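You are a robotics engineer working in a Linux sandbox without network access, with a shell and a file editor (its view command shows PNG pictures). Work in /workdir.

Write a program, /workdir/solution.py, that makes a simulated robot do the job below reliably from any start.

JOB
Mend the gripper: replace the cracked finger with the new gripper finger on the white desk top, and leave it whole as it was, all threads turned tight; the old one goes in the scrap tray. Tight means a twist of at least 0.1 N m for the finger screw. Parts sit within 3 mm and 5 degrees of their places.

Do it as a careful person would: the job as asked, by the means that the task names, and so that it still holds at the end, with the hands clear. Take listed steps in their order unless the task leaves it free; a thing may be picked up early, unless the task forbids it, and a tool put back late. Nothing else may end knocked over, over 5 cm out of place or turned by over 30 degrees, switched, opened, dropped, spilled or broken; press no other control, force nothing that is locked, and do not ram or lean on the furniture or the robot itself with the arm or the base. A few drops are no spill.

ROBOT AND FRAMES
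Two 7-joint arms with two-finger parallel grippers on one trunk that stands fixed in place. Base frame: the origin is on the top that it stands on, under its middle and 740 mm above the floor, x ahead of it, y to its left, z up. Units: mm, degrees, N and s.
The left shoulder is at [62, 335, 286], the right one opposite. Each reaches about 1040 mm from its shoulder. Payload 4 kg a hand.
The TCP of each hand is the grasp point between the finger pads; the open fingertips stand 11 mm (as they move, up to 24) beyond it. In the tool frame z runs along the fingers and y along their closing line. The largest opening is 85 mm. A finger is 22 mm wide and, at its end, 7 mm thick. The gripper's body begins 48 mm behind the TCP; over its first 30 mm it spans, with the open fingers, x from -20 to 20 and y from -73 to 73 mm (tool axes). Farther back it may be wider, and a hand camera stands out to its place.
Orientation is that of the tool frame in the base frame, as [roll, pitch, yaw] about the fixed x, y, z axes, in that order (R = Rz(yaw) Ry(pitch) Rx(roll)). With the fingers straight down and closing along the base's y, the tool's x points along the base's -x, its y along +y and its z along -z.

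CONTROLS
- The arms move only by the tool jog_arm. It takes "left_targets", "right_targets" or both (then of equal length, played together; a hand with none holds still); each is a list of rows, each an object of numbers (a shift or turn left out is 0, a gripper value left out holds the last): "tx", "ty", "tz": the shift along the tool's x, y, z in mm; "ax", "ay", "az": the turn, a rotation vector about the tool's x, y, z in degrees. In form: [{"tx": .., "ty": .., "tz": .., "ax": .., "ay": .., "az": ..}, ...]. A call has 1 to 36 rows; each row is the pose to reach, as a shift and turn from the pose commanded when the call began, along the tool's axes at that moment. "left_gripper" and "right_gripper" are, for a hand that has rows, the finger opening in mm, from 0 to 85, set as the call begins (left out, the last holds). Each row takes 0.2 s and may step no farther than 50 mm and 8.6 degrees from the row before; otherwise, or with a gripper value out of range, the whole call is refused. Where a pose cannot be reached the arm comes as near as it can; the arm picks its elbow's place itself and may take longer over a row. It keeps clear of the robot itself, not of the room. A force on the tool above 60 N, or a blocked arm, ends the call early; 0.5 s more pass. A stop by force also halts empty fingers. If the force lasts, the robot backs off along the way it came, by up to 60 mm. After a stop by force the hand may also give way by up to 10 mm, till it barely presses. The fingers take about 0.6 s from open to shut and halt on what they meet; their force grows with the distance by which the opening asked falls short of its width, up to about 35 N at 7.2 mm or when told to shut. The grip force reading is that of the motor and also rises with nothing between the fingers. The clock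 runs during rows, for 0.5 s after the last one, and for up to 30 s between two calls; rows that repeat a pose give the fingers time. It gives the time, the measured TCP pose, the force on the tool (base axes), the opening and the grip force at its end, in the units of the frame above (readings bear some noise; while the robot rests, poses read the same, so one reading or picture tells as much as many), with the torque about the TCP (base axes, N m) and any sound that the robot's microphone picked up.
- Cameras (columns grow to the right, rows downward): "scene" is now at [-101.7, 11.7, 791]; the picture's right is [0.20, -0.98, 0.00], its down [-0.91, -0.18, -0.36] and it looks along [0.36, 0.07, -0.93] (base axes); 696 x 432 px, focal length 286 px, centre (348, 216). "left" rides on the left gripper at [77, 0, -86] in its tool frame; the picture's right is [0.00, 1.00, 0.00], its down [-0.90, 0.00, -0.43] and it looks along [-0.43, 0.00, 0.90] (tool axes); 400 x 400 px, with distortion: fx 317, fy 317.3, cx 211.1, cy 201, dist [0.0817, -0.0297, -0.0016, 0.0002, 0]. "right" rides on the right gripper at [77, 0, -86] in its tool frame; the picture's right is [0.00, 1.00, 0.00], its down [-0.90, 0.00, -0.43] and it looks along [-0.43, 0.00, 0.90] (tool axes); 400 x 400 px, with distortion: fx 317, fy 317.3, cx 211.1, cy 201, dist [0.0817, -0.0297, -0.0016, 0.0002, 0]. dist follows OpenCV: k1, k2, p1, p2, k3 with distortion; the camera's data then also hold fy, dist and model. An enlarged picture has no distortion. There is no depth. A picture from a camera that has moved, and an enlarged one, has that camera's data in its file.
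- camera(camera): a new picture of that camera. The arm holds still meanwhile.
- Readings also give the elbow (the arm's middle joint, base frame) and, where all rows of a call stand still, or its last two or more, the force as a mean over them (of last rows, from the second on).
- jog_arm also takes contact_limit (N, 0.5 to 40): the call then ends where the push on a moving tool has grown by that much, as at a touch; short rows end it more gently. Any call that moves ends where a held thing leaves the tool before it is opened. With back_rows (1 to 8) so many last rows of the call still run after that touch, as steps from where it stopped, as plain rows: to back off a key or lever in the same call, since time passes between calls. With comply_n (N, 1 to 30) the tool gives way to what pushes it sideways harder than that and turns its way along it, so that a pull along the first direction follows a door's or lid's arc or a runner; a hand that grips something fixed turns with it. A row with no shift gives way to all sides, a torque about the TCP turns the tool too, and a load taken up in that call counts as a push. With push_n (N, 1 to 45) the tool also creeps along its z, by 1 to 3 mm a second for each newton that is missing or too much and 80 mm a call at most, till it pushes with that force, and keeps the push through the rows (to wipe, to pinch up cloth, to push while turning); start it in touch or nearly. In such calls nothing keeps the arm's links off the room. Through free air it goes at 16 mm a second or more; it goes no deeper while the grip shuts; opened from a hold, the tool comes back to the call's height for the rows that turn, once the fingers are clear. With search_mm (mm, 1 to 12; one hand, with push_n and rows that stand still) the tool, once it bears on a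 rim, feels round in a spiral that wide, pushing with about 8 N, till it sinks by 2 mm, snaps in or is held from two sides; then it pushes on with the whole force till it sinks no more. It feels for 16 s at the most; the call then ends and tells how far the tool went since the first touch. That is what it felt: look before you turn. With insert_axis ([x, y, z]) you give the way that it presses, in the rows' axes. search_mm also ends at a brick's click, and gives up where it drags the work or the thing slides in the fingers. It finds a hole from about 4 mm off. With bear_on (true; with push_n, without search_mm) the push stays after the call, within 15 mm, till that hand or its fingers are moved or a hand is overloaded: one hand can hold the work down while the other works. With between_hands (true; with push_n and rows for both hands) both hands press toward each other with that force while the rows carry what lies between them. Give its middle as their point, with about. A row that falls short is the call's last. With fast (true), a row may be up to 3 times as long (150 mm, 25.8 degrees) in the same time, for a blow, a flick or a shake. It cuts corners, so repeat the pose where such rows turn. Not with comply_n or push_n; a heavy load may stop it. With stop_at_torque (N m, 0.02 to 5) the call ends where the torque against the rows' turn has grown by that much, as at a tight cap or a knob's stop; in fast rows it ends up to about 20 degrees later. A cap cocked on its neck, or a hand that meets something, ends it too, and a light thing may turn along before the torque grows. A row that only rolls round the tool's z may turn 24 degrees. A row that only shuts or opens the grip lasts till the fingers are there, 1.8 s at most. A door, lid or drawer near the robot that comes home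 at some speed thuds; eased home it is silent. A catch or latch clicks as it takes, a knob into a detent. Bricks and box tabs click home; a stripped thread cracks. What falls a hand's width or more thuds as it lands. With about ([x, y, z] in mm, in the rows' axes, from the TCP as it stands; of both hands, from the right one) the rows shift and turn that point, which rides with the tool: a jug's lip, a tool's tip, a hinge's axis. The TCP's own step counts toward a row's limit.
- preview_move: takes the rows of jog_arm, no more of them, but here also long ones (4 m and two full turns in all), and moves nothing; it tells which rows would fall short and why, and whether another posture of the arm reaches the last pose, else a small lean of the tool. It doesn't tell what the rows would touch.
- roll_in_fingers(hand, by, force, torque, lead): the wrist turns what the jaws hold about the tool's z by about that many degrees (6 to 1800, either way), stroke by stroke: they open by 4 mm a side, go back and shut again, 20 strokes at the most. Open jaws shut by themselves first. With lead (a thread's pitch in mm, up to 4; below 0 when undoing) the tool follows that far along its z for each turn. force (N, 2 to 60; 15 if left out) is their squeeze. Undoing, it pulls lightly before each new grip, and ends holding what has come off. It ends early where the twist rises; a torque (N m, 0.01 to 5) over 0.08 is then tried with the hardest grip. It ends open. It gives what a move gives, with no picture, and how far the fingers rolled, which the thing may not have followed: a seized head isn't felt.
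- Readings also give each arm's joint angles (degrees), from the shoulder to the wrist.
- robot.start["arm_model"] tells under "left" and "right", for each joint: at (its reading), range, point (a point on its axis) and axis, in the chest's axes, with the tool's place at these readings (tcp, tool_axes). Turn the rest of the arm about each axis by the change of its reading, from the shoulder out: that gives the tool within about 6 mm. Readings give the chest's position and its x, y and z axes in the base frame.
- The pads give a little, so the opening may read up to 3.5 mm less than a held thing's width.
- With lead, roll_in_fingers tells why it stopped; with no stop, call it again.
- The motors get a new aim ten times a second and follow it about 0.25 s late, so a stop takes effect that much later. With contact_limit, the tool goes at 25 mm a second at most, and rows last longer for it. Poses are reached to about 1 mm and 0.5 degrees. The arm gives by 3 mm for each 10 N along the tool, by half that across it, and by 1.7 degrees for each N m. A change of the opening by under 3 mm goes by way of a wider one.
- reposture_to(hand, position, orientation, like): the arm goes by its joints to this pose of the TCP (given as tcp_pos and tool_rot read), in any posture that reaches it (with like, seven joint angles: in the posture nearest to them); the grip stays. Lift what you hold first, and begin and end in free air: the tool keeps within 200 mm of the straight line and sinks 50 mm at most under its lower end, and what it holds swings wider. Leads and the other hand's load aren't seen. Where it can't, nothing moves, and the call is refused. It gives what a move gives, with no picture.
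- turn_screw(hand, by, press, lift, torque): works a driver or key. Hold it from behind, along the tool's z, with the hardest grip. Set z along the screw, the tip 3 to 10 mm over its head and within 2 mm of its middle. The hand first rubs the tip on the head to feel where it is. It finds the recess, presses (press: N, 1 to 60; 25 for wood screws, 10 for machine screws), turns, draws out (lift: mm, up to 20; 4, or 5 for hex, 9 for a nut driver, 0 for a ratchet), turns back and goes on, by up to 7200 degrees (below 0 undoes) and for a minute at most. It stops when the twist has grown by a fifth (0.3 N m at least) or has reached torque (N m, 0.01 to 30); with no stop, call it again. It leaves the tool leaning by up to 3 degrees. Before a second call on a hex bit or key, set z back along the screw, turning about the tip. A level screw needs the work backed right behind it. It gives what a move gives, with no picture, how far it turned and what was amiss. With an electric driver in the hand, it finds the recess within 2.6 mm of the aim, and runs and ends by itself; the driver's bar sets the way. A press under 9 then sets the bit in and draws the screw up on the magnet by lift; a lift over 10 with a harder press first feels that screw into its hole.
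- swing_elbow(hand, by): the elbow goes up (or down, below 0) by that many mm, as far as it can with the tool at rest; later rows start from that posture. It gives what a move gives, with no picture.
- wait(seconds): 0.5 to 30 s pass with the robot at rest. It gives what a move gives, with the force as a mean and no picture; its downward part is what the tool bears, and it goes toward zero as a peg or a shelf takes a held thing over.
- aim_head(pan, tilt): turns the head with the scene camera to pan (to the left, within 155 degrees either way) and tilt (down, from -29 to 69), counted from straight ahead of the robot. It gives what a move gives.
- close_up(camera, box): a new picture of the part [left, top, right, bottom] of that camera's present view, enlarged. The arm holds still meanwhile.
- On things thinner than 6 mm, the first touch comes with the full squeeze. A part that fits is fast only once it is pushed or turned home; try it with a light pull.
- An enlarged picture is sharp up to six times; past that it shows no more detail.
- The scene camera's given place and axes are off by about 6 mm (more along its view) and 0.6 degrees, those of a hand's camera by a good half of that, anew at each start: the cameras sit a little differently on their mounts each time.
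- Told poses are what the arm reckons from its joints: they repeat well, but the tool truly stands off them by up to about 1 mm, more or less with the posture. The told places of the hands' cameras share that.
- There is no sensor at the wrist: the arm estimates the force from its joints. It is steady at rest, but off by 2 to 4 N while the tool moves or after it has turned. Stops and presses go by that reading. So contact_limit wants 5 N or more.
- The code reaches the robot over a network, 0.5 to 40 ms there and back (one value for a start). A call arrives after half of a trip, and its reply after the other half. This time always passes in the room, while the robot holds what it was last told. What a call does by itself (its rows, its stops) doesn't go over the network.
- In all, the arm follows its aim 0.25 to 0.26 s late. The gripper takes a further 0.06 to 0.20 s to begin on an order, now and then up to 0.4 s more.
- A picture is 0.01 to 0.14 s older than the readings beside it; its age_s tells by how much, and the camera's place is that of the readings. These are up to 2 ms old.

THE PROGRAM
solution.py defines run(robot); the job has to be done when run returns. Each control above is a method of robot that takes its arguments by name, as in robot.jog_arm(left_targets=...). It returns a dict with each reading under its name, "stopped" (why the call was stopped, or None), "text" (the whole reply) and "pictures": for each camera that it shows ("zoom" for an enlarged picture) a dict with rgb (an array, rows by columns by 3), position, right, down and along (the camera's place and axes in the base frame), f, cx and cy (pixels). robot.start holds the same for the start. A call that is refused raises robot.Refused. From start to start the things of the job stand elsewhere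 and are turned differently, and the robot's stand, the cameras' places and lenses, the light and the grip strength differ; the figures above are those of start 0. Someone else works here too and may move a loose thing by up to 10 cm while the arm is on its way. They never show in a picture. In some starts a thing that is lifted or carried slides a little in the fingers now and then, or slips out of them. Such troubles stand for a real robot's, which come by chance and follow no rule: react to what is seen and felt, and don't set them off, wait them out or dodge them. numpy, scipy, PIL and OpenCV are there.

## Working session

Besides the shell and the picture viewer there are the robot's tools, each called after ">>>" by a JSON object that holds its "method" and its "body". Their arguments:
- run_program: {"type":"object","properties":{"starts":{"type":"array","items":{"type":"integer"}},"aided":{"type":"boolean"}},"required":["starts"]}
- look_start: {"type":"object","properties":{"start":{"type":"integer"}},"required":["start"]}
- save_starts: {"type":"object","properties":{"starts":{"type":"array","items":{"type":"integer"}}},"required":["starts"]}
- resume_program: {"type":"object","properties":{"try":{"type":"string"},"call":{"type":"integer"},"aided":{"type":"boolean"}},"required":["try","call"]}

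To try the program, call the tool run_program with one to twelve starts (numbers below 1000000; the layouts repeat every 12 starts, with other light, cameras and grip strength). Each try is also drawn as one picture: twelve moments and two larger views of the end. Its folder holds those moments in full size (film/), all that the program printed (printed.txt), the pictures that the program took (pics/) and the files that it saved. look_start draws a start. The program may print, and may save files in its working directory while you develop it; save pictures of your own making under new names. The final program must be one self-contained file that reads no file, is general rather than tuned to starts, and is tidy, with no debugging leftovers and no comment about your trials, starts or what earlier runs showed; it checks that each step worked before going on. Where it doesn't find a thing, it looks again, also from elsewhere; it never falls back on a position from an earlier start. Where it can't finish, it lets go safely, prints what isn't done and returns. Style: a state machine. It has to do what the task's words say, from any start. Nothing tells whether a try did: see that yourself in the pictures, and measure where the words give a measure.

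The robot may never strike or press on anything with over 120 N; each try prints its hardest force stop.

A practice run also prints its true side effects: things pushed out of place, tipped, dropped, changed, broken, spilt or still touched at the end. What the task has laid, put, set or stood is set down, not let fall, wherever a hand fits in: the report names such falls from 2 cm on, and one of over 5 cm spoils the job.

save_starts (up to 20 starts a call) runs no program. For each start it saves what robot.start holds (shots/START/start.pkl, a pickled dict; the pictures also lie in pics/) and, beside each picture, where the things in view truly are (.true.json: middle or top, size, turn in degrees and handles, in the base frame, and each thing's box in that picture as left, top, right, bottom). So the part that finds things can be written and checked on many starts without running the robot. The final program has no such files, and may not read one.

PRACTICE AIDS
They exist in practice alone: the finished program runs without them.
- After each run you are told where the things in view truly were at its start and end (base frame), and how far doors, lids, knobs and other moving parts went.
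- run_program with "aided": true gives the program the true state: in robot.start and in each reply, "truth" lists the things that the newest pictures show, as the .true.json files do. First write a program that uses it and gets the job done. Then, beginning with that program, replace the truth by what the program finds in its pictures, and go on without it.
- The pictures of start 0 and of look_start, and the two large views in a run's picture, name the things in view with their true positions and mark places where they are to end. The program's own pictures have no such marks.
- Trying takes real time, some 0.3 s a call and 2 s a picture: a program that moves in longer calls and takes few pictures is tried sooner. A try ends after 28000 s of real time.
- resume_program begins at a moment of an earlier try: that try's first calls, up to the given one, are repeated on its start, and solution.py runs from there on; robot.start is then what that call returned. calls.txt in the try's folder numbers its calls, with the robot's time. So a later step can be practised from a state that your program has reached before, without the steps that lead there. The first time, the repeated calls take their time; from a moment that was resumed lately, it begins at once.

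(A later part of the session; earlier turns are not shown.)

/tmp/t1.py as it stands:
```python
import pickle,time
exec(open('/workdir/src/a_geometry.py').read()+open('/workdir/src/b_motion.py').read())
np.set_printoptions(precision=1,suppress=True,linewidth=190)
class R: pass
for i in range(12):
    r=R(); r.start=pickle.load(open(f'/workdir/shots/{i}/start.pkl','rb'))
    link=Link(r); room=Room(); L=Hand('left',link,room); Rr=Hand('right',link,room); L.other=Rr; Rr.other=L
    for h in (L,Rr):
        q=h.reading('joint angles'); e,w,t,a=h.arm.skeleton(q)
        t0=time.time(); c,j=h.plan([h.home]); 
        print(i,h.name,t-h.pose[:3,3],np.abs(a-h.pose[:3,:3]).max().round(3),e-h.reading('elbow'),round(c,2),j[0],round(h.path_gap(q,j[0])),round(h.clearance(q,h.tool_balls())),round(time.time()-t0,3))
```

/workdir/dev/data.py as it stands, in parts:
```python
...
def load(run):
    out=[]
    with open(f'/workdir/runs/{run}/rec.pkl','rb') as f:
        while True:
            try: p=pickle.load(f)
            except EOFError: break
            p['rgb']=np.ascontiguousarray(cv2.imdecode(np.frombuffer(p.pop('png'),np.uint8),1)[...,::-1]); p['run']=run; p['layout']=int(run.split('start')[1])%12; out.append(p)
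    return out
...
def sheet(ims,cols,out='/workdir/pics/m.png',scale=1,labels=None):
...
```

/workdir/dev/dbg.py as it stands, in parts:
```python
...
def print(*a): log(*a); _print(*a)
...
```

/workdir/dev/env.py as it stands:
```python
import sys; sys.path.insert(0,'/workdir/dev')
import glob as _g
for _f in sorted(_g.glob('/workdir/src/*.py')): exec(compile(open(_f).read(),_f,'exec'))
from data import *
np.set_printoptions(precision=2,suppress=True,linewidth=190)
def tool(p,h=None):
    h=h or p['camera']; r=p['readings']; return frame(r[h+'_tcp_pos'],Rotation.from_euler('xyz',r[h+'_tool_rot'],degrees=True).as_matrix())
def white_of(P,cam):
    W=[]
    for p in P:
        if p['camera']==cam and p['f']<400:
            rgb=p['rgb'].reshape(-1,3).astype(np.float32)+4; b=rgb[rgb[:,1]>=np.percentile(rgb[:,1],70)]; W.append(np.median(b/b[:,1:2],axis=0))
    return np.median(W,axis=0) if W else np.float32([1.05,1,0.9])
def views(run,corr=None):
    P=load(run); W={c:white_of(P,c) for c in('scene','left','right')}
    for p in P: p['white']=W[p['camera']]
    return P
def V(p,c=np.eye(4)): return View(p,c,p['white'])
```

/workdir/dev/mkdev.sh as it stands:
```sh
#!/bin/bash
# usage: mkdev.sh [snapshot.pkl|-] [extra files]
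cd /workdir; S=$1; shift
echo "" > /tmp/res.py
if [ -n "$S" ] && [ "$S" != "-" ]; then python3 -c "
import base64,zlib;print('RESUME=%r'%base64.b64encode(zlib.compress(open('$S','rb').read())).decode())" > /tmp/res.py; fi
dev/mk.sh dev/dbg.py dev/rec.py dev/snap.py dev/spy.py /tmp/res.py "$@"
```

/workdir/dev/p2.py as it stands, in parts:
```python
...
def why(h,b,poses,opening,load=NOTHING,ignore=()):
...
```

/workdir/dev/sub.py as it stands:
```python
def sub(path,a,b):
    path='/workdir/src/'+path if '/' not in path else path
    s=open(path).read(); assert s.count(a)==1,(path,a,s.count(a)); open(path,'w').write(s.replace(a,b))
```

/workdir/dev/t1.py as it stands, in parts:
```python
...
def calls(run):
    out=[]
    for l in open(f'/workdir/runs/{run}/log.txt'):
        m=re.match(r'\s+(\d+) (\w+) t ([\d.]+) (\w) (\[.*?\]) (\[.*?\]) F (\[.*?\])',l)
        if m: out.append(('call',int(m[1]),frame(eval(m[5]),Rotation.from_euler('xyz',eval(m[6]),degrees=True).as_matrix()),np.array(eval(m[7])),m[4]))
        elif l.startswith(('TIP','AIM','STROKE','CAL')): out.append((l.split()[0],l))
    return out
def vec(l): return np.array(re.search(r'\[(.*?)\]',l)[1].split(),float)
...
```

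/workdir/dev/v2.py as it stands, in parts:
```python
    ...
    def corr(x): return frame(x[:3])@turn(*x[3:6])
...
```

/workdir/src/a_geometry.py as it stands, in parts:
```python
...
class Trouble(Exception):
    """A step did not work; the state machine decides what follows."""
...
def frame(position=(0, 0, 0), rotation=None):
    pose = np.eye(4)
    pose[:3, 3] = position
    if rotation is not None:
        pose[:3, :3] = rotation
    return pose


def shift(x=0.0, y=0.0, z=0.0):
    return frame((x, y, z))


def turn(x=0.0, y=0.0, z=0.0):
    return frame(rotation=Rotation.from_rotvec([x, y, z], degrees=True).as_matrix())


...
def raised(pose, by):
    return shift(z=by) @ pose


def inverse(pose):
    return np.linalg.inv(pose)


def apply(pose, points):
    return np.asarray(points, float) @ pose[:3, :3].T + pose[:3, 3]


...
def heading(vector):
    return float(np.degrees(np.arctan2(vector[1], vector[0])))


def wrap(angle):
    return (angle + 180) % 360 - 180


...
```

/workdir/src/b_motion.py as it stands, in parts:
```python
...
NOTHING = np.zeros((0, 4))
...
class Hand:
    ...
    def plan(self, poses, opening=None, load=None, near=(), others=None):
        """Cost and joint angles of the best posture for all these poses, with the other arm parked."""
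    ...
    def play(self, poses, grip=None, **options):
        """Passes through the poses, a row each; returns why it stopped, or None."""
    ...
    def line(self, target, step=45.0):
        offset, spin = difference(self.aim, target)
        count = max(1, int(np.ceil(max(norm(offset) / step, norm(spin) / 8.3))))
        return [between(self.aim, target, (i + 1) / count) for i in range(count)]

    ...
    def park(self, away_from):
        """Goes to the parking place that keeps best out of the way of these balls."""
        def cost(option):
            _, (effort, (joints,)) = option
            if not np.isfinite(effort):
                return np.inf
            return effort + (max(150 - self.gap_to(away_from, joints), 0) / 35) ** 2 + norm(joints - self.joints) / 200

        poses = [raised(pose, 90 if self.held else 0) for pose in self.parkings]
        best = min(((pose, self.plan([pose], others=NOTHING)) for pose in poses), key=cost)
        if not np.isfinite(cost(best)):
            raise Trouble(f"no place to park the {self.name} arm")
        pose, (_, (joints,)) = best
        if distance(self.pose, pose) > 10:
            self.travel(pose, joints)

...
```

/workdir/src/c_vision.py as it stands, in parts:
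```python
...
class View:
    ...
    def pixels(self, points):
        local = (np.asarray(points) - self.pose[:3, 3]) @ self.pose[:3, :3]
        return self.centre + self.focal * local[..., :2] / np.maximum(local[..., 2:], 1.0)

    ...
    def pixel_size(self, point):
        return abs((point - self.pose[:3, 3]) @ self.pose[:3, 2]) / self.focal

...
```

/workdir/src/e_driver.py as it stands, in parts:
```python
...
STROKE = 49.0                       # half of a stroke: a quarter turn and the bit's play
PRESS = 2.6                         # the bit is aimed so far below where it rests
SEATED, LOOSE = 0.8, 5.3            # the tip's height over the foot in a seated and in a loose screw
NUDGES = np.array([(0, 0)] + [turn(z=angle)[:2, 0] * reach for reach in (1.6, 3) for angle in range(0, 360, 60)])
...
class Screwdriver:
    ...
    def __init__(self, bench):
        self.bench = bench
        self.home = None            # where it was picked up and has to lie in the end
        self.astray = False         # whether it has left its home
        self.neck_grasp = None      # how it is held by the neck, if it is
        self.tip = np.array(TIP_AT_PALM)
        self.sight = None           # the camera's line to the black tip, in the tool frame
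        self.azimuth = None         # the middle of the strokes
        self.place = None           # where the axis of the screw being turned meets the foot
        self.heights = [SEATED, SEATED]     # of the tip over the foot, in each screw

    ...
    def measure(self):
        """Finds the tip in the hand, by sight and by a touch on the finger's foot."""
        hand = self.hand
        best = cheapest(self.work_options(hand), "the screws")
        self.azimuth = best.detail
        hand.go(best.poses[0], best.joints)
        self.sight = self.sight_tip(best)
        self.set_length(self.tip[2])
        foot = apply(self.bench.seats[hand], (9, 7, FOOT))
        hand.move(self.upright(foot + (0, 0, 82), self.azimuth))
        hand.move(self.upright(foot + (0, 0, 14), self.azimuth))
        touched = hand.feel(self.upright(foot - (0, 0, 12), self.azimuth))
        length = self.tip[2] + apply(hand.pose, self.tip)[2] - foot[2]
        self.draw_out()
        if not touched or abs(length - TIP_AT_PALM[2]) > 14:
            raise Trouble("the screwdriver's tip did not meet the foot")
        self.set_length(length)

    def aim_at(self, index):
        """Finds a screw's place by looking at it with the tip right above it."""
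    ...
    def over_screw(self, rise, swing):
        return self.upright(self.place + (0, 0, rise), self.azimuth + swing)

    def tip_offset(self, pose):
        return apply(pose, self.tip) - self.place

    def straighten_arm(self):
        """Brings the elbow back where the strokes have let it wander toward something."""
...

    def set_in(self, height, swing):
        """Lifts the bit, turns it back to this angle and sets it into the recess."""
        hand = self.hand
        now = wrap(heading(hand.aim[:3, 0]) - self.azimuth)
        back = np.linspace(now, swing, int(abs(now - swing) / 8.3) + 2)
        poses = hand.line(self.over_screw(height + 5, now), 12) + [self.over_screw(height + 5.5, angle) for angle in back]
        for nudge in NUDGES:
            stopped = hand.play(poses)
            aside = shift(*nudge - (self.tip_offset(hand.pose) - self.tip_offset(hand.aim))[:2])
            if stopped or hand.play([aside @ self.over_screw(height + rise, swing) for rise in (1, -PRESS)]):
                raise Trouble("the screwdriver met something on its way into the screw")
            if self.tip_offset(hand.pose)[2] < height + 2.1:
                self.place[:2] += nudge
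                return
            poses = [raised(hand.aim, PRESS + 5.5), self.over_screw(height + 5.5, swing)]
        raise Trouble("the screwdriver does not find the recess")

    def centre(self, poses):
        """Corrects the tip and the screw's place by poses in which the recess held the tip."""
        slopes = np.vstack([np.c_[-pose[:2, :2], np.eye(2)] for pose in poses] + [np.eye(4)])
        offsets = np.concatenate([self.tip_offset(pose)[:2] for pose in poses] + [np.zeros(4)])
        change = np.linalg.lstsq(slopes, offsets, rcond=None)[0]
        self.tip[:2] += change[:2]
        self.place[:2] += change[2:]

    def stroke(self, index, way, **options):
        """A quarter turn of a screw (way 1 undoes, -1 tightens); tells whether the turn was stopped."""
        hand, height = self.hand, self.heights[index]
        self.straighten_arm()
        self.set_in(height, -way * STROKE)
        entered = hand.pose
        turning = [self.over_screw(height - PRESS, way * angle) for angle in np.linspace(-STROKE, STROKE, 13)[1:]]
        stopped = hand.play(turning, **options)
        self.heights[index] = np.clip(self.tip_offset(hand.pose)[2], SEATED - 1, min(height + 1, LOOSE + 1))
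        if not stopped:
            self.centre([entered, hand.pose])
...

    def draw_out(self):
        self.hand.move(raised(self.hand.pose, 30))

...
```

```bash
cd /workdir; for r in 43 47; do echo $r; grep "^IN\|^STROKE\|^AIM" runs/039_start$r/log.txt | cut -c1-170 | head -50; done; tail -32 runs/039_start43/log.txt | head -14 | cut -c1-200
```

```text
43
AIM 0 [-0.21 -0.04  0.  ]
IN [0.16 0.34 1.8 ] aim [-0.09  0.19 -1.8 ]
STROKE h 1.10 stop False swing 49 torque [-0.05  0.33  0.03] tip [  0.46   1.06 156.29] place [-0.64  0.26  0.  ] room 148
IN [-0.1  -0.55  1.1 ] aim [-0.64 -0.38 -1.5 ]
STROKE h 1.60 stop False swing 49 torque [ 0.    0.32 -0.03] tip [ -0.05   0.58 156.29] place [-0.96  0.39  0.  ] room 148
IN [ 0.41 -0.59  2.41] aim [-0.7  -0.08 -1.  ]
STROKE h 1.51 stop False swing 49 torque [-0.13  0.21 -0.05] tip [ -0.46   0.5  156.29] place [-0.94  0.48  0.  ] room 148
IN [-0.02 -0.36  2.61] aim [-0.69  0.22 -1.09]
STROKE h 1.71 stop False swing 49 torque [-0.15  0.63 -0.14] tip [ -0.91   0.25 156.29] place [-1.23  0.49  0.  ] room 148
IN [ 0.37 -0.58  2.7 ] aim [-0.3  -0.22 -0.89]
STROKE h 1.80 stop False swing 49 torque [-0.03  0.36 -0.1 ] tip [ -1.51   0.17 156.29] place [-1.4  0.5  0. ] room 148
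IN [ 0.31 -0.96  2.8 ] aim [-1.01  0.15 -0.8 ]
STROKE h 2.20 stop False swing 49 torque [-0.07  0.35  0.03] tip [ -2.24   0.04 156.29] place [-1.49  0.41  0.  ] room 148
IN [ 0.42 -0.69  3.39] aim [-1.07  0.04 -0.4 ]
STROKE h 2.19 stop False swing 49 torque [-0.03  0.49 -0.03] tip [ -3.    -0.2  156.29] place [-1.78  0.52  0.  ] room 147
IN [ 0.7  -1.17  3.29] aim [-1.49 -0.33 -0.41]
STROKE h 2.68 stop False swing 49 torque [-0.17  0.17 -0.07] tip [ -3.43  -0.1  156.29] place [-1.31  0.52  0.  ] room 147
IN [-0.26 -1.32  0.07] aim [-1.47 -0.21  0.08]
STROKE h 0.07 stop False swing 49 torque [-0.09  0.18 -0.06] tip [ -3.7   -0.61 156.29] place [-0.97  0.51  0.  ] room 147
IN [ 0.44  0.36 -0.74] aim [-1.13 -0.33 -2.53]
STROKE h -0.20 stop False swing 49 torque [-0.23  0.16  0.01] tip [ -3.78  -1.12 156.29] place [-1.36  1.3   0.  ] room 147
IN [ 0.26 -0.01 -0.74] aim [-1.63 -0.71 -2.8 ]
STROKE h -0.20 stop False swing 49 torque [-0.17  0.25 -0.13] tip [ -3.79  -1.62 156.29] place [-1.48  1.94  0.  ] room 148
47
AIM 0 [0.08 0.12 0.  ]
IN [0.87 0.27 2.  ] aim [ 0.8   0.24 -1.8 ]
STROKE h 1.00 stop False swing 49 torque [-0.54  0.21 -0.1 ] tip [  0.5   0.4 155.9] place [-0.05 -0.13  0.  ] room 137
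IN [ 0.51 -0.06  1.2 ] aim [ 0.04 -0.25 -1.6 ]
STROKE h 1.50 stop False swing 49 torque [-0.43  0.14 -0.1 ] tip [  0.31   0.36 155.9 ] place [-0.17 -0.24  0.  ] room 138
IN [0.13 0.18 2.3 ] aim [ 0.25  0.21 -1.1 ]
STROKE h 1.50 stop False swing 49 torque [-0.42  0.11 -0.22] tip [  0.32   0.47 155.9 ] place [-0.18 -0.38  0.  ] room 137
IN [ 0.56 -0.14  2.7 ] aim [ 0.59  0.47 -1.1 ]
STROKE h 1.90 stop False swing 49 torque [-0.28  0.34 -0.19] tip [  0.04   0.38 155.9 ] place [-0.32 -0.41  0.  ] room 138
IN [0.45 0.02 2.9 ] aim [ 0.21  0.67 -0.7 ]
STROKE h 1.91 stop False swing 49 torque [-0.53  0.13 -0.19] tip [ -0.28   0.33 155.9 ] place [-0.39 -0.36  0.  ] room 140
IN [ 0.18 -0.22  2.9 ] aim [ 0.3  -0.46 -0.69]
STROKE h 2.40 stop False swing 49 torque [-0.44  0.27 -0.21] tip [ -0.32   0.12 155.9 ] place [-0.35 -0.36  0.  ] room 138
IN [0.47 0.17 3.3 ] aim [ 0.3  0.1 -0.2]
STROKE h 2.70 stop False swing 49 torque [-0.45  0.44 -0.11] tip [ -0.53   0.08 155.9 ] place [-0.33 -0.47  0.  ] room 139
IN [-0.12  0.03  3.5 ] aim [-0.    0.46  0.1 ]
STROKE h 3.00 stop False swing 49 torque [-0.42  0.35 -0.18] tip [ -0.48   0.12 155.9 ] place [-0.31 -0.45  0.  ] room 140
IN [0.47 0.03 3.9 ] aim [ 0.48 -0.24  0.4 ]
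STROKE h 3.00 stop False swing 49 torque [-0.49  0.32 -0.12] tip [ -0.69  -0.03 155.9 ] place [-0.27 -0.52  0.  ] room 141
IN [-0.27 -0.15  4.2 ] aim [0.24 0.06 0.4 ]
STROKE h 3.40 stop False swing 49 torque [-0.57  0.08 -0.03] tip [ -0.62  -0.07 155.9 ] place [-0.26 -0.39  0.  ] room 141
IN [0.21 0.22 4.2 ] aim [0.68 0.3  0.8 ]
STROKE h 3.50 stop False swing 49 torque [-0.46  0.21 -0.22] tip [ -0.83  -0.05 155.9 ] place [-0.21 -0.35  0.  ] room 141
IN [0.3  0.02 4.5 ] aim [0.67 0.39 0.9 ]
STROKE h 4.20 stop False swing 49 torque [-0.4   0.2  -0.06] tip [ -1.04  -0.07 155.9 ] place [-0.26 -0.33  0.  ] room 141
IN [0.18 0.11 4.7 ] aim [0.71 0.11 1.6 ]
STROKE h 4.00 stop False swing 49 torque [-0.21  0.28 -0.14] tip [ -1.25  -0.1  155.9 ] place [-0.23 -0.25  0.  ] room 142
IN [ 0.33 -0.09  5.  ] aim [0.02 0.38 1.4 ]
STROKE h 4.20 stop False swing 49 torque [-0.45  0.14 -0.2 ] tip [ -1.44  -0.26 155.9 ] place [-0.21 -0.23  0.  ] room 142
IN [0.32 0.02 5.1 ] aim [0.28 0.41 1.6 ]
STROKE h 4.60 stop False swing 49 torque [-0.22  0.54 -0.1 ] tip [ -1.59  -0.21 155.9 ] place [-0.33 -0.29  0.  ] room 142
IN [0.48 0.41 5.4 ] aim [-0.5   0.16  2.  ]
STROKE h 4.79 stop False swing 49 torque [-0.32  0.22 -0.12] tip [ -1.9   -0.17 155.9 ] place [-0.25 -0.36  0.  ] room 143
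IN [ 0.04 -0.15  5.89] aim [-0.06 -0.03  2.19]
STROKE h 4.99 stop False swing 49 torque [-0.38  0.34 -0.25] tip [ -1.85  -0.22 155.9 ] place [-0.29 -0.39  0.  ] room 143
IN [0.08 0.08 5.89] aim [0.4  0.24 2.39]
STROKE h 5.19 stop False swing 49 torque [-0.26  0.33 -0.13] tip [ -2.04  -0.22 155.9 ] place [-0.29 -0.27  0.  ] room 144
IN [0.33 0.02 6.09] aim [0.23 0.67 2.59]
STROKE h 5.49 stop False swing 49 torque [-0.27  0.39 -0.13] tip [ -2.09  -0.39 155.9 ] place [-0.18 -0.39  0.  ] room 143
IN [-0.71  0.34  5.39] aim [-0.85  0.4   2.89]
STROKE h 5.39 stop False swing 49 torque [-0.14  0.35 -0.12] tip [ -2.03  -0.19 155.9 ] place [-0.04 -0.11  0.  ] room 144
IN [0.17 0.34 5.49] aim [0.22 0.36 2.79]
STROKE h 5.49 stop False swing 49 torque [-0.15  0.44 -0.21] tip [ -2.14  -0.17 155.9 ] place [ 0.11 -0.16  0.  ] room 145
IN [0.2  0.15 5.29] aim [-0.1   0.45  2.89]
STROKE h 5.29 stop False swing 49 torque [-0.45  0.45 -0.21] tip [ -2.28  -0.14 155.9 ] place [ 0.11 -0.18  0.  ] room 144
AIM 1 [ 0.11 -0.01  0.  ]
IN [1.02 0.16 1.59] aim [ 0.43  0.35 -1.8 ]
STROKE h 1.09 stop False swing 49 torque [-0.2   0.42 -0.13] tip [ -2.69  -0.15 155.9 ] place [-0.03 -0.27  0.  ] room 142
IN [0.46 0.05 0.98] aim [-0.98 -0.03 -1.51]
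STROKE h 1.18 stop False swing 49 torque [-0.13  0.5  -0.04] tip [ -2.93  -0.04 155.9 ] place [-0.22 -0.33  0.  ] room 143
  98 jog_a t 211.2 r [139.1, -138.7, 238.4] [-180.0, -1.7, -38.6] F [2.1, -0.6, -1.7] op 31.3 30.4 q [52, -9, -15, 128, -1, 61, -105]   
IN [-0.26 -1.32  0.07] aim [-1.47 -0.21  0.08]
  99 jog_a t 214.1 r [140.4, -138.1, 238.4] [179.7, -1.3, 59.3] F [1.8, 1.0, -1.8] op 31.3 29.9 q [63, -10, -4, 129, 0, 60, -7]   
STROKE h 0.07 stop False swing 49 torque [-0.09  0.18 -0.06] tip [ -3.7   -0.61 156.29] place [-0.97  0.51  0.  ] room 147
  100 jog_a t 217.4 r [140.8, -138.3, 243.7] [180.0, -1.5, -38.8] F [1.6, 0.7, -1.7] op 31.3 30.1 q [48, -9, -17, 127, -1, 62, -104]   
  101 jog_a t 218.3 r [139.9, -138.1, 237.6] [180.0, -1.6, -38.6] F [0.7, -0.2, 2.4] op 31.3 30.5 q [48, -9, -18, 128, -1, 61, -104]   
IN [ 0.44  0.36 -0.74] aim [-1.13 -0.33 -2.53]
  102 jog_a t 221.3 r [141.2, -137.9, 237.5] [179.3, -1.5, 59.2] F [3.0, 0.6, 4.6] op 31.3 30.3 q [63, -10, -4, 129, 0, 60, -8]   
STROKE h -0.20 stop False swing 49 torque [-0.23  0.16  0.01] tip [ -3.78  -1.12 156.29] place [-1.36  1.3   0.  ] room 147
  103 jog_a t 224.7 r [141.8, -137.6, 243.6] [179.9, -1.6, -38.8] F [2.7, 0.6, -1.9] op 31.3 30.2 q [50, -9, -16, 127, -1, 62, -104]   
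  104 jog_a t 225.6 r [140.6, -138.1, 237.6] [179.8, -1.6, -38.7] F [1.8, -0.3, 4.2] op 31.3 29.8 q [50, -8, -16, 128, -1, 61, -104]   
IN [ 0.26 -0.01 -0.74] aim [-1.63 -0.71 -2.8 ]
  105 jog_a t 228.5 r [141.9, -137.4, 237.5] [179.1, -1.3, 59.1] F [2.4, -0.9, 6.3] op 31.3 30.3 q [61, -10, -6, 129, 0, 60, -8]   
STROKE h -0.20 stop False swing 49 torque [-0.17  0.25 -0.13] tip [ -3.79  -1.62 156.29] place [-1.48  1.94  0.  ] room 148
```

```bash
cd /workdir; cat > /tmp/a.py <<'E'
import sys
exec(open('/workdir/dev/t1.py').read().split('for run in sys')[0])
ims=[]
for r in ('039_start37','039_start39','039_start47','039_start43'):
    C=calls(r); corr={}; tips=[]
    for c in C:
        if c[0]=='CAL' and 'None' not in c[1]:
            v=np.array(re.findall(r'\[(.*?)\]',c[1])[1].split(),float); corr[c[1].split()[1]]=frame(v[:3])@turn(*v[3:])
        if c[0]=='TIP': tip=tip0=vec(c[1])
        if c[0]=='STROKE': tip=vec(c[1].split('tip')[1])
        if c[0]=='AIM': tips.append(tip)
    print(r,tip0,tips,tip)
    P=views(r); Q=[p for p in P if p['tag']=='undo_screws']
    row=[]
    for p in Q[1:4]:
        v=V(p,corr[p['camera']]); T=tool(p); u=v.pixels(apply(T,tip0)); s=v.pixel_size(apply(T,tip))
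        k=20*s
        M=np.array([[k,0,150-k*u[0]],[0,k,150-k*u[1]]]); im=cv2.warpAffine(p['rgb'],M,(300,300),flags=cv2.INTER_CUBIC)
        cv2.drawMarker(im,(150,150),(255,0,0),0,150); row.append(im)
        if len(row)==3: cv2.drawMarker(im,tuple(map(int,150+k*(v.pixels(apply(T,tips[1]))-u))),(0,255,0),0,60)
    ims+=row+[np.zeros((300,300,3),np.uint8)]*(3-len(row))
    if r[-2:] in('43','37'):
      for i,c in enumerate(C[:130]):
        if c[0]=='STROKE': A,B,H=C[i-2][2],C[i-1][2],C[i-3][2]; print('   hover',apply(H,tip0)[:2],'in',apply(A,tip0),'end',apply(B,tip0),'tilt',np.degrees(A[:2,2]),np.degrees(B[:2,2]))
sheet(ims,6)
E
python3 /tmp/a.py
```

```text
039_start37 [ -0.93  -1.97 155.48] [array([ -0.93,  -1.97, 155.48]), array([ -1.44,  -0.38, 155.48])] [ -2.07  -0.53 155.48]
   hover [188.47 -88.04] in [190.58 -89.27  84.11] end [190.73 -87.92  83.31] tilt [-0.82  0.49] [ 0.05 -0.71]
   hover [189.65 -89.45] in [190.41 -89.14  83.51] end [190.64 -87.85  83.71] tilt [-0.58 -0.24] [-0.1  -0.71]
   hover [189.85 -89.15] in [190.35 -89.45  84.41] end [190.8  -88.14  84.01] tilt [-0.64 -0.02] [ 0.04 -0.56]
   hover [189.51 -88.26] in [190.62 -89.6   84.51] end [191.06 -87.81  84.11] tilt [-0.54  0.32] [ 0.24 -0.48]
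   hover [188.37 -89.  ] in [190.41 -89.77  84.91] end [191.38 -87.81  84.31] tilt [-1.06  0.  ] [ 0.18 -0.56]
   hover [189.25 -89.45] in [190.68 -89.84  85.21] end [191.04 -87.51  84.51] tilt [-0.71  0.05] [ 0.31 -0.41]
   hover [189.81 -89.66] in [190.53 -89.95  85.41] end [191.37 -87.52  84.71] tilt [-0.57 -0.1 ] [ 0.24 -0.48]
   hover [189.78 -89.74] in [190.69 -90.06  85.61] end [191.42 -87.68  84.82] tilt [-0.44 -0.25] [ 0.45 -0.4 ]
   hover [189.   -90.11] in [190.95 -90.2   86.01] end [191.42 -87.7   85.42] tilt [-0.79 -0.16] [ 0.38 -0.33]
   hover [188.71 -90.56] in [190.52 -90.33  86.22] end [191.6  -87.55  85.42] tilt [-1.02 -0.35] [ 0.59 -0.38]
   hover [189.28 -90.22] in [190.6  -90.31  86.31] end [191.75 -87.58  85.72] tilt [-0.66 -0.31] [ 0.38 -0.47]
   hover [189.76 -90.55] in [190.56 -90.25  86.42] end [191.6  -87.58  85.92] tilt [-0.45 -0.39] [ 0.52 -0.32]
   hover [189.97 -90.87] in [190.41 -90.44  86.92] end [191.75 -87.7   86.42] tilt [-0.47 -0.53] [ 0.38 -0.47]
   hover [188.87 -91.07] in [190.47 -90.37  87.12] end [191.55 -87.68  86.62] tilt [-0.75 -0.51] [ 0.38 -0.47]
   hover [188.76 -90.9 ] in [190.37 -90.5   87.42] end [191.73 -87.56  86.42] tilt [-0.67 -0.45] [ 0.53 -0.46]
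   hover [190.35 -91.02] in [190.61 -90.66  87.73] end [191.91 -87.94  87.03] tilt [-0.32 -0.54] [ 0.67 -0.45]
   hover [189.38 -91.69] in [190.52 -90.69  88.23] end [191.75 -87.79  87.52] tilt [-0.62 -0.66] [ 0.38 -0.47]
   hover [189.29 -91.99] in [190.6  -90.79  88.23] end [192.11 -87.66  87.52] tilt [-0.55 -0.74] [ 0.59 -0.39]
   hover [189.85 -91.12] in [190.56 -90.45  88.52] end [191.79 -88.11  87.83] tilt [-0.45 -0.39] [ 0.81 -0.44]
039_start39 [  0.27   3.92 156.15] [array([  0.27,   3.92, 156.15]), array([  0.16,   0.87, 156.15])] [ -1.13  -0.36 156.15]
039_start47 [  0.85   0.31 155.9 ] [array([  0.85,   0.31, 155.9 ]), array([ -2.28,  -0.14, 155.9 ])] [ -4.84   0.31 155.9 ]
039_start43 [  0.65   1.28 156.29] [array([  0.65,   1.28, 156.29])] [ -3.79  -1.62 156.29]
   hover [ 139.89 -139.35] in [ 139.96 -138.82   83.81] end [ 140.85 -138.45   83.1 ] tilt [-0.02  0.14] [-0.36 -0.02]
   hover [ 140.76 -138.64] in [ 140.02 -139.57   83.11] end [ 141.66 -137.67   83.6 ] tilt [0.19 0.23] [-0.39  0.12]
   hover [ 141.04 -139.31] in [ 140.76 -139.99   84.42] end [ 141.62 -137.65   83.51] tilt [ 0.31 -0.25] [-0.22  0.02]
   hover [ 141.4  -139.96] in [ 140.69 -140.1    84.62] end [ 142.27 -136.87   83.71] tilt [ 0.25 -0.33] [0.05 0.09]
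   hover [ 141.21 -139.71] in [ 141.29 -140.5    84.72] end [ 142.49 -136.22   83.81] tilt [ 0.25 -0.33] [-0.02  0.36]
   hover [ 142.36 -140.34] in [ 141.66 -141.15   84.84] end [ 142.8  -135.47   84.22] tilt [ 0.64 -0.64] [0.21 0.34]
   hover [ 142.79 -140.71] in [ 142.16 -141.36   85.46] end [ 143.77 -134.6    84.25] tilt [ 0.94 -0.75] [0.6  0.81]
   hover [ 143.78 -140.7 ] in [ 143.   -142.19   85.4 ] end [ 143.32 -135.22   84.74] tilt [ 1.39 -0.98] [0.55 0.72]
   hover [ 144.15 -141.48] in [ 142.43 -143.     82.2 ] end [ 144.35 -135.56   82.17] tilt [ 1.33 -1.06] [0.92 0.96]
   hover [ 143.69 -142.27] in [ 143.02 -142.23   81.39] end [ 146.37 -135.46   81.31] tilt [ 1.25 -1.  ] [1.37 0.93]
   hover [ 144.73 -141.95] in [ 143.37 -142.66   81.39] end [ 147.26 -135.72   81.3 ] tilt [ 1.12 -1.16] [1.44 0.65]
```

View /workdir/pics/m.png

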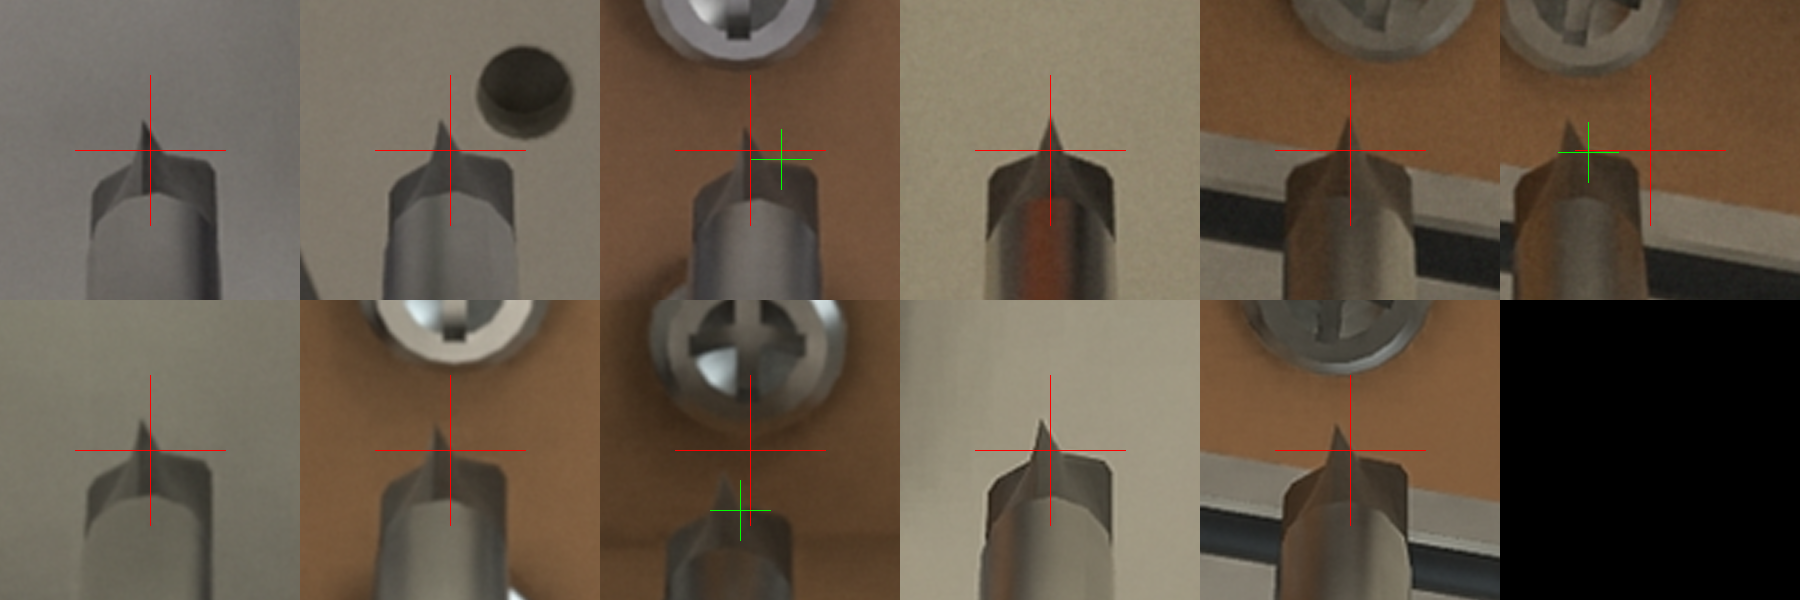

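```bash
cd /workdir; ls runs/039_start43/film; tail -52 runs/039_start43/log.txt | head -22 | cut -c1-170
```

```text
00_0s.png
01_19s.png
02_49s.png
03_63s.png
04_85s.png
05_97s.png
06_122s.png
07_136s.png
08_161s.png
09_182s.png
10_214s.png
11_228s.png
  86 jog_a t 182.6 r [140.9, -138.2, 241.0] [179.9, -0.4, -38.7] F [0.5, -0.3, 7.4] op 32.9 28.3 q [53, -9, -12, 127, -2, 62, -103]   
IN [ 0.37 -0.58  2.7 ] aim [-0.3  -0.22 -0.89]
  87 jog_a t 185.6 r [141.1, -137.1, 240.1] [-179.8, -0.3, 59.0] F [1.0, -0.6, 7.2] op 32.9 28.5 q [67, -9, 0, 128, 0, 61, -8]   
STROKE h 1.80 stop False swing 49 torque [-0.03  0.36 -0.1 ] tip [ -1.51   0.17 156.29] place [-1.4  0.5  0. ] room 148
  88 jog_a t 188.9 r [140.6, -138.0, 245.6] [-179.8, -0.8, -38.6] F [2.8, -0.5, -1.0] op 32.9 28.4 q [53, -10, -13, 127, -1, 62, -103]   
  89 jog_a t 189.8 r [140.2, -138.0, 241.1] [179.9, -0.9, -38.5] F [0.9, -0.2, 8.0] op 32.9 28.4 q [53, -9, -13, 127, -1, 62, -104]   
IN [ 0.31 -0.96  2.8 ] aim [-1.01  0.15 -0.8 ]
  90 jog_a t 192.7 r [140.8, -136.3, 240.5] [180.0, -0.4, 58.9] F [1.6, -0.6, 7.6] op 32.9 28.6 q [67, -9, 0, 128, 0, 61, -8]   
STROKE h 2.20 stop False swing 49 torque [-0.07  0.35  0.03] tip [ -2.24   0.04 156.29] place [-1.49  0.41  0.  ] room 148
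  91 jog_a t 196.0 r [140.8, -137.8, 245.7] [-179.9, -1.0, -39.0] F [1.1, 1.3, -2.5] op 32.0 25.8 q [52, -9, -13, 127, -1, 63, -104]   
  92 jog_a t 196.9 r [139.9, -137.9, 241.7] [180.0, -1.2, -38.8] F [1.4, -0.5, 7.0] op 32.0 25.8 q [53, -9, -14, 127, -1, 62, -104]   
IN [ 0.42 -0.69  3.39] aim [-1.07  0.04 -0.4 ]
  93 jog_a t 199.8 r [140.7, -136.7, 240.5] [179.9, -1.0, 59.1] F [3.2, -1.1, 5.9] op 32.0 25.2 q [67, -10, 0, 128, 0, 60, -8]   
STROKE h 2.19 stop False swing 49 torque [-0.03  0.49 -0.03] tip [ -3.    -0.2  156.29] place [-1.78  0.52  0.  ] room 147
  94 jog_a t 203.1 r [141.1, -136.9, 246.0] [180.0, -1.4, -38.8] F [2.2, -0.3, -1.2] op 31.3 30.9 q [50, -9, -16, 126, -1, 63, -104]   
  95 jog_a t 204.1 r [139.5, -138.1, 241.6] [-179.9, -1.7, -38.7] F [3.5, -0.8, 7.5] op 31.3 30.6 q [50, -9, -17, 127, -1, 62, -104]   
IN [ 0.7  -1.17  3.29] aim [-1.49 -0.33 -0.41]
  96 jog_a t 207.0 r [140.4, -137.1, 241.0] [179.9, -0.9, 59.3] F [0.6, 0.4, 8.0] op 31.3 30.3 q [63, -10, -3, 128, 0, 61, -7]   
STROKE h 2.68 stop False swing 49 torque [-0.17  0.17 -0.07] tip [ -3.43  -0.1  156.29] place [-1.31  0.52  0.  ] room 147
  97 jog_a t 210.3 r [141.3, -137.9, 246.0] [-179.9, -1.4, -38.8] F [1.7, -0.1, -1.8] op 31.3 30.3 q [52, -9, -14, 126, -1, 63, -104]   
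  98 jog_a t 211.2 r [139.1, -138.7, 238.4] [-180.0, -1.7, -38.6] F [2.1, -0.6, -1.7] op 31.3 30.4 q [52, -9, -15, 128, -1, 61, -105]   
IN [-0.26 -1.32  0.07] aim [-1.47 -0.21  0.08]
```

View /workdir/runs/039_start43/film.png

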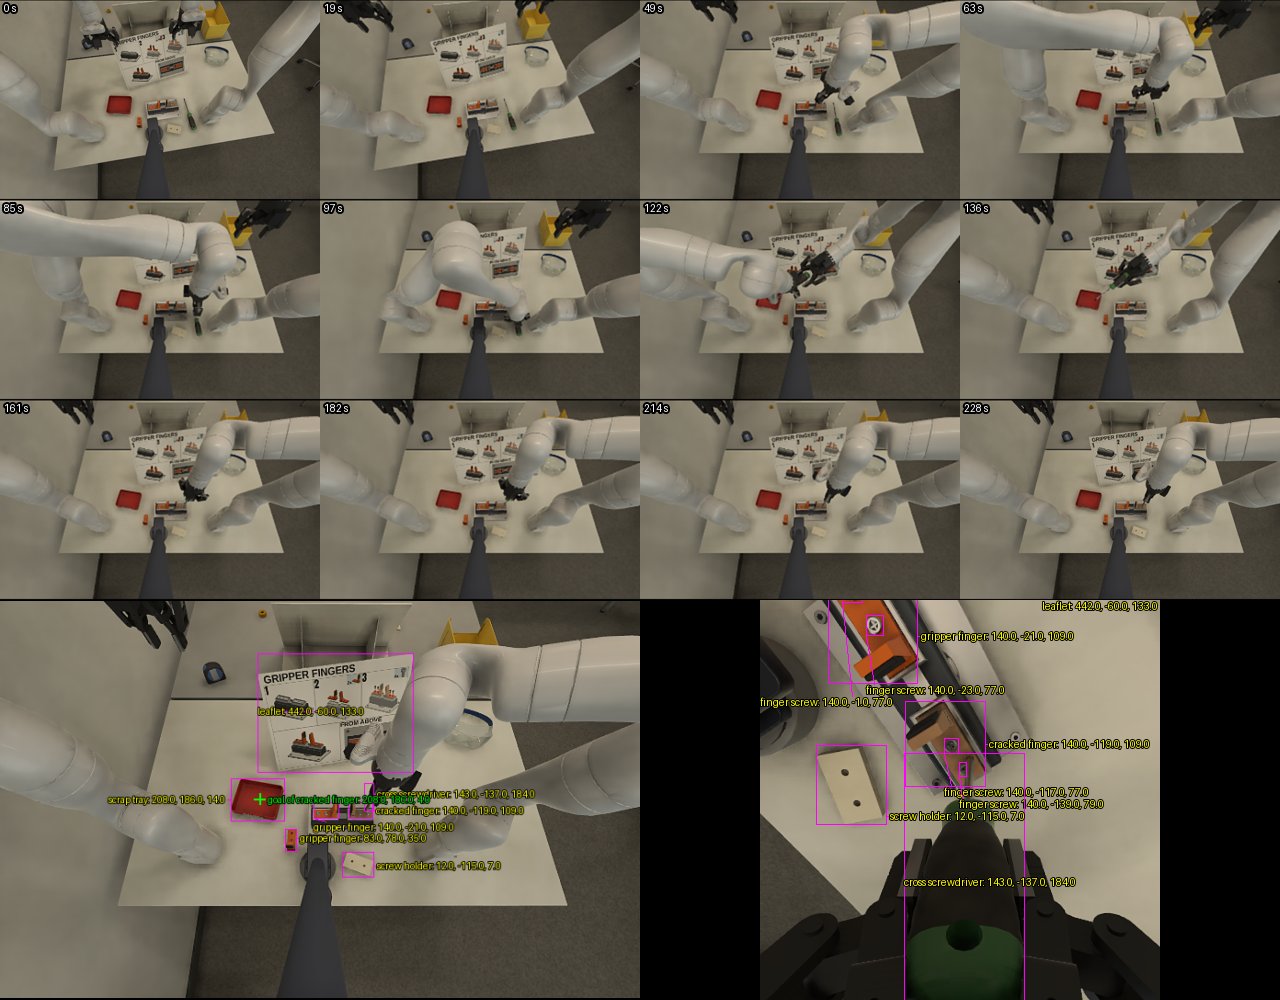

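```bash
cd /workdir; cat >> dev/env.py <<'E'
def snapshot(path):
    import io
    class R:
        start=pickle.load(open('/workdir/shots/1/start.pkl','rb'))
    class U(pickle.Unpickler):
        def persistent_load(s,k): return R if k=='robot' else globals()[k]
    return U(open(_g.glob('/workdir/runs/'+path)[0],'rb')).load()
E
cat > /tmp/a.py <<'E'
exec(open('/workdir/dev/p2.py').read().split("if __name__=='__main__':\n  for k in (3")[0])
J=snapshot('039_start37/snap_0216*'); b=J.bench; h=J.driver.hand
print(h.name,h.load)
for p in h.parkings: print(why(h,b,[raised(p,90)],32,h.load), h.plan([raised(p,90)],others=NOTHING)[0])
E
python3 /tmp/a.py | sed 's/np.float64//g'; for r in 37 39 47; do grep -o "op [0-9.]*" runs/039_start$r/log.txt | uniq | tr '\n' ' '; echo; done
cat > /tmp/x.py <<'E'
def PATCH(job):
    d=job.driver; d.measure(); d.aim_at(0); d.place[2]+=22; h=d.hand
    for k in range(16):
        back=np.linspace(STROKE,-STROKE,13)
        h.play([d.over_screw(-2,a) for a in np.linspace(-STROKE if k else wrap(heading(h.aim[:3,0])-d.azimuth),STROKE,13)])
        h.play([d.over_screw(6,STROKE)]+[d.over_screw(6.5,a) for a in back])
        e=d.tip_offset(h.pose)[:2]; g=(k%2)
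        h.play([shift(*-g*e)@d.over_screw(r,-STROKE) for r in (5,3)])
        print('gain',g,'hover',e,'down',d.tip_offset(h.pose))
    job.state='done'
E
dev/mkdev.sh runs/039_start47/snap_0057_undo_screws.pkl /tmp/x.py
```

```text
left [[ -0.    0.  -34.   17. ]
 [ -0.    0.  -13.5  17. ]
 [ -0.    0.    7.   17. ]
 [ -0.    0.   27.5  17. ]
 [ -0.    0.   48.   17. ]
 [ -0.    0.   72.    5. ]
 [ -0.    0.   92.    5. ]
 [ -0.    0.  112.    5. ]
 [ -0.    0.  132.    5. ]
 [ -0.    0.  152.    5. ]]
('cost inf strain inf', [((144.0), 'funnel', (0, 44)), ((222.0), 'sides', (0, 0)), ((273.0), 'own', (0, 44))], array([  7.,   4.,   0.,  62.,   0., 113.,   0.])) inf
('cost inf strain inf', [((149.0), 'funnel', (0, 0)), ((197.0), 'own', (0, 44)), ((200.0), 'sides', (0, 21))], array([-180.,    7., -180.,   73.,    0.,  114.,    0.])) inf
('cost inf strain inf', [((64.0), 'sides', (0, 15)), ((102.0), 'funnel', (0, 44)), ((216.0), 'own', (0, 44))], array([ 150.,    4., -180.,   71.,    0.,  113.,    0.])) inf
('cost inf strain inf', [((-45.0), 'sides', (0, 17)), ((88.0), 'funnel', (0, 44)), ((206.0), 'own', (0, 44))], array([ 120.,    5., -180.,   72.,    0.,  113.,    0.])) inf
('cost inf strain inf', [((-80.0), 'sides', (0, 17)), ((88.0), 'funnel', (0, 44)), ((197.0), 'own', (0, 44))], array([  90.,    7., -180.,   73.,    0.,  114.,    0.])) inf
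op 85.1 op 46.4 op 46.0 op 46.4 op 26.4 op 56.3 op 33.7 op 46.4 op 33.7 op 33.2 op  op 33.2 op  op 33.2 op  op 33.2 op  op 33.2 op  op 33.2 op  op 33.2 op  op 33.2 op  op 33.2 op  op 33.2 op  op 33.2 op  op 33.2 op  op 33.2 op  op 33.2 op  op 33.2 op 32.8 op  op 32.8 op  op 31.7 op  op 31.7 op  op 31.7 op  op 31.7 op  op 31.2 op  op 31.2 op  op 31.2 op  op 31.2 op  op 31.2 op  op 31.2 op  op 31.2 op  op 31.2 op  op 31.2 op  op 31.2 op  op 31.2 op  op 31.2 op  op 31.2 op  op 31.2 op  op 31.2 op  op 31.2 op  op 31.2 op  op 31.2 op  op 31.2 op  op 31.2 op  op 31.2 op  op 31.2 op  op 31.2 op  op 31.2 op  op 31.2 op 32.8 op  op 32.8 
op 85.3 op 45.9 op 27.2 op 25.8 op 56.4 op 29.6 op 45.9 op 29.6 op  op 29.6 op  op 29.6 op  op 29.6 op  op 29.6 op  op 29.6 op  op 29.6 op  op 29.2 op  op 29.2 op  op 29.2 op  op 29.2 op  op 29.2 op  op 29.2 op  op 29.2 op  op 29.2 op  op 29.2 op  op 29.2 op  op 28.9 op  op 28.9 op  op 28.9 op  op 28.9 op  op 28.9 op  op 28.9 op  op 28.9 op  op 28.9 op  op 28.9 op  op 28.9 op  op 28.9 op  op 28.9 op  op 28.9 op  op 28.9 op  op 28.9 op  op 28.9 op  op 28.9 op  op 28.9 op  op 28.9 op  op 28.9 op  op 28.9 op  op 28.9 op  op 28.9 op  op 28.9 op  op 28.9 op  op 28.9 op 45.9 op 27.2 op 56.1 op 27.2 op 45.9 
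op 85.2 op 46.4 op 27.2 op 56.0 op 56.4 op 56.0 op 32.8 op 46.0 op 32.8 op  op 32.8 op  op 32.8 op  op 32.8 op  op 32.8 op  op 32.8 op  op 32.8 op  op 32.8 op  op 32.8 op  op 32.8 op  op 32.8 op  op 32.8 op  op 32.8 op  op 32.8 op  op 32.8 op  op 32.8 op  op 32.8 op  op 32.8 op  op 32.8 op  op 32.8 op  op 32.8 op  op 32.8 op  op 32.8 op  op 32.8 op  op 32.8 op  op 32.8 op  op 32.8 op  op 32.8 op  op 32.8 op  op 32.8 op 32.4 op  op 32.4 op  op 32.4 op  op 32.4 op  op 32.4 op  op 32.4 op  op 32.4 op  op 32.4 op  op 32.4 op  op 32.4 op  op 32.4 op  op 32.4 op  op 32.4 op  op 32.4 op  op 32.4 op  op 32.4 op  op 32.4 
```

>>> {"method": "resume_program", "body": {"try": "039_start47", "call": 57, "aided": true}}

```text
start 47: the program ran to its end; ended at 271 s after 64 calls; force stops 0; side effects: gr driver is still touched; picture: runs/040_start47/film.png
truly, at the start (base frame, mm): gripper finger middle [222.0, -95.0, 35.0], turned -131.0 degrees; gripper finger middle [110.0, -29.0, 109.0], turned -90.0 degrees; cracked finger middle [110.0, 69.0, 109.0], turned 90.0 degrees; scrap tray top [53.0, -170.0, 4.0], turned 95.0 degrees; screw holder middle [244.0, 67.0, 7.0], turned 103.0 degrees; cross screwdriver middle [226.0, 225.0, 15.0], turned 161.0 degrees
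truly, at the end (base frame, mm): gripper finger middle [222.0, -95.0, 35.0], turned -131.0 degrees; gripper finger middle [110.0, -29.0, 109.0], turned -90.0 degrees; finger screw middle [110.0, -49.0, 77.0], turned 90.0 degrees; finger screw middle [110.0, 67.0, 77.0], turned 90.0 degrees; finger screw middle [110.0, 89.0, 77.0], turned 90.0 degrees; cracked finger middle [110.0, 69.0, 109.0], turned 90.0 degrees; scrap tray top [53.0, -170.0, 4.0], turned 95.0 degrees; cross screwdriver middle [107.0, 88.0, 209.0], turned -136.0 degrees; screw holder middle [244.0, 67.0, 7.0], turned 103.0 degrees; leaflet middle [-179.0, 32.0, 133.0], turned 90.0 degrees; scrap tray middle [53.0, -170.0, 14.0], turned 95.0 degrees
TIP [  0.57   0.03 155.9 ] azimuth 89.89668027392571
AIM 0 [0.51 0.06 0.  ]
gain 0 hover [-1.03  0.24] down [-0.93 -0.06  2.6 ]
gain 1 hover [-0.62 -0.08] down [0.58 0.32 3.3 ]
gain 0 hover [-0.57 -0.07] down [-0.67 -0.47  3.2 ]
gain 1 hover [-0.26 -0.49] down [-0.67 -0.07  2.7 ]
gain 0 hover [0.14 0.01] down [-0.37 -0.77  2.9 ]
gain 1 hover [-0.22 -0.48] down [-0.22  0.72  3.  ]
gain 0 hover [-0.92 -0.1 ] down [-1.02 -0.18  2.5 ]
gain 1 hover [ 0.64 -0.71] down [-0.66  0.31  2.9 ]
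gain 0 hover [-0.95 -0.64] down [-0.77 -1.05  3.1 ]
gain 1 hover [-0.37 -0.67] down [-0.47  0.05  3.1 ]
gain 0 hover [-0.05 -0.03] down [-0.34 -0.11  3.  ]
gain 1 hover [-1.02 -0.38] down [0.38 0.72 3.2 ]
gain 0 hover [-1.17 -0.45] down [-1.57 -0.55  3.1 ]
gain 1 hover [-1.02 -0.3 ] down [0.19 0.78 2.8 ]
gain 0 hover [-0.36 -0.41] down [-0.26 -0.41  3.3 ]
gain 1 hover [-1.45 -0.54] down [0.55 0.46 3.2 ]
end call 121 t 271.0
```

```bash
cd /workdir; python3 - <<'E'
exec(open('/workdir/dev/sub.py').read())
s=open('src/e_driver.py').read()
a=s.index('    def set_in(self'); b=s.index('    def draw_out(')
s=s[:a]+'''    def set_in(self, height, swing):
        """Lifts the bit, turns it back to this angle and sets it into the recess, feeling round if it misses."""
        hand = self.hand
        now = wrap(heading(hand.aim[:3, 0]) - self.azimuth)
        poses = hand.line(self.over_screw(height + 5, now), 12)
        poses += [shift(*self.entry) @ self.over_screw(height + 5.5, angle)
                  for angle in np.linspace(now, swing, int(abs(now - swing) / 8.3) + 2)]
        for nudge in NUDGES:
            stopped = hand.play(poses)
            aside = shift(*self.entry + nudge - 0.8 * (self.tip_offset(hand.pose) - self.tip_offset(hand.aim))[:2])
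            if stopped or hand.play([aside @ self.over_screw(height + rise, swing) for rise in (1, -PRESS)]):
                raise Trouble("the screwdriver met something on its way into the screw")
            reached = self.tip_offset(hand.pose)
            if reached[2] < height - 1.5:
                break
            if reached[2] < height + 2.1:
                self.entry += 0.7 * (reached[:2] - self.entry)
                return
            poses = [raised(hand.aim, PRESS + 5.5), shift(*self.entry) @ poses[-1] @ inverse(poses[-1]) @ self.over_screw(height + 5.5, swing)]
        raise Trouble("the screwdriver does not find the recess")

    def stroke(self, index, way, **options):
        """A quarter turn of a screw (way 1 undoes, -1 tightens); tells whether the turn was stopped."""
        hand, height = self.hand, self.heights[index]
        self.straighten_arm()
        self.set_in(height, -way * STROKE)
        turning = [self.over_screw(height - PRESS, way * angle) for angle in np.linspace(-STROKE, STROKE, 13)[1:]]
        stopped = hand.play(turning, **options)
        reached = self.tip_offset(hand.pose)[2]
        if abs(reached - height) > 1.8:
            raise Trouble("the screwdriver has left the recess")
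        self.heights[index] = np.clip(reached, SEATED - 0.6, LOOSE + 0.6)
        return stopped is not None

'''.replace("shift(*self.entry) @ poses[-1] @ inverse(poses[-1]) @ self.over_screw(height + 5.5, swing)]","poses[-1]]")+s[b:]
open('src/e_driver.py','w').write(s)
sub('e_driver.py','''        self.heights = [''','''        self.entry = np.zeros(2)    # how far from there the recess takes the tip as a stroke begins
        self.heights = [''')
sub('e_driver.py','''        self.azimuth = best.detail
''','''        self.azimuth, self.entry = best.detail, np.zeros(2)
''')
sub('e_driver.py','''        self.astray = False
        self.bench.note''','''        self.astray, self.neck_grasp = False, None
        self.bench.note''')
sub('b_motion.py','raised(pose, 90 if self.held else 0)','raised(pose, 40 if self.held else 0)')
E
echo "STOP_AT=()" > /tmp/x.py; dev/mkdev.sh runs/039_start47/snap_0213_take_old_finger.pkl /tmp/x.py
```

```text
(no output)
```

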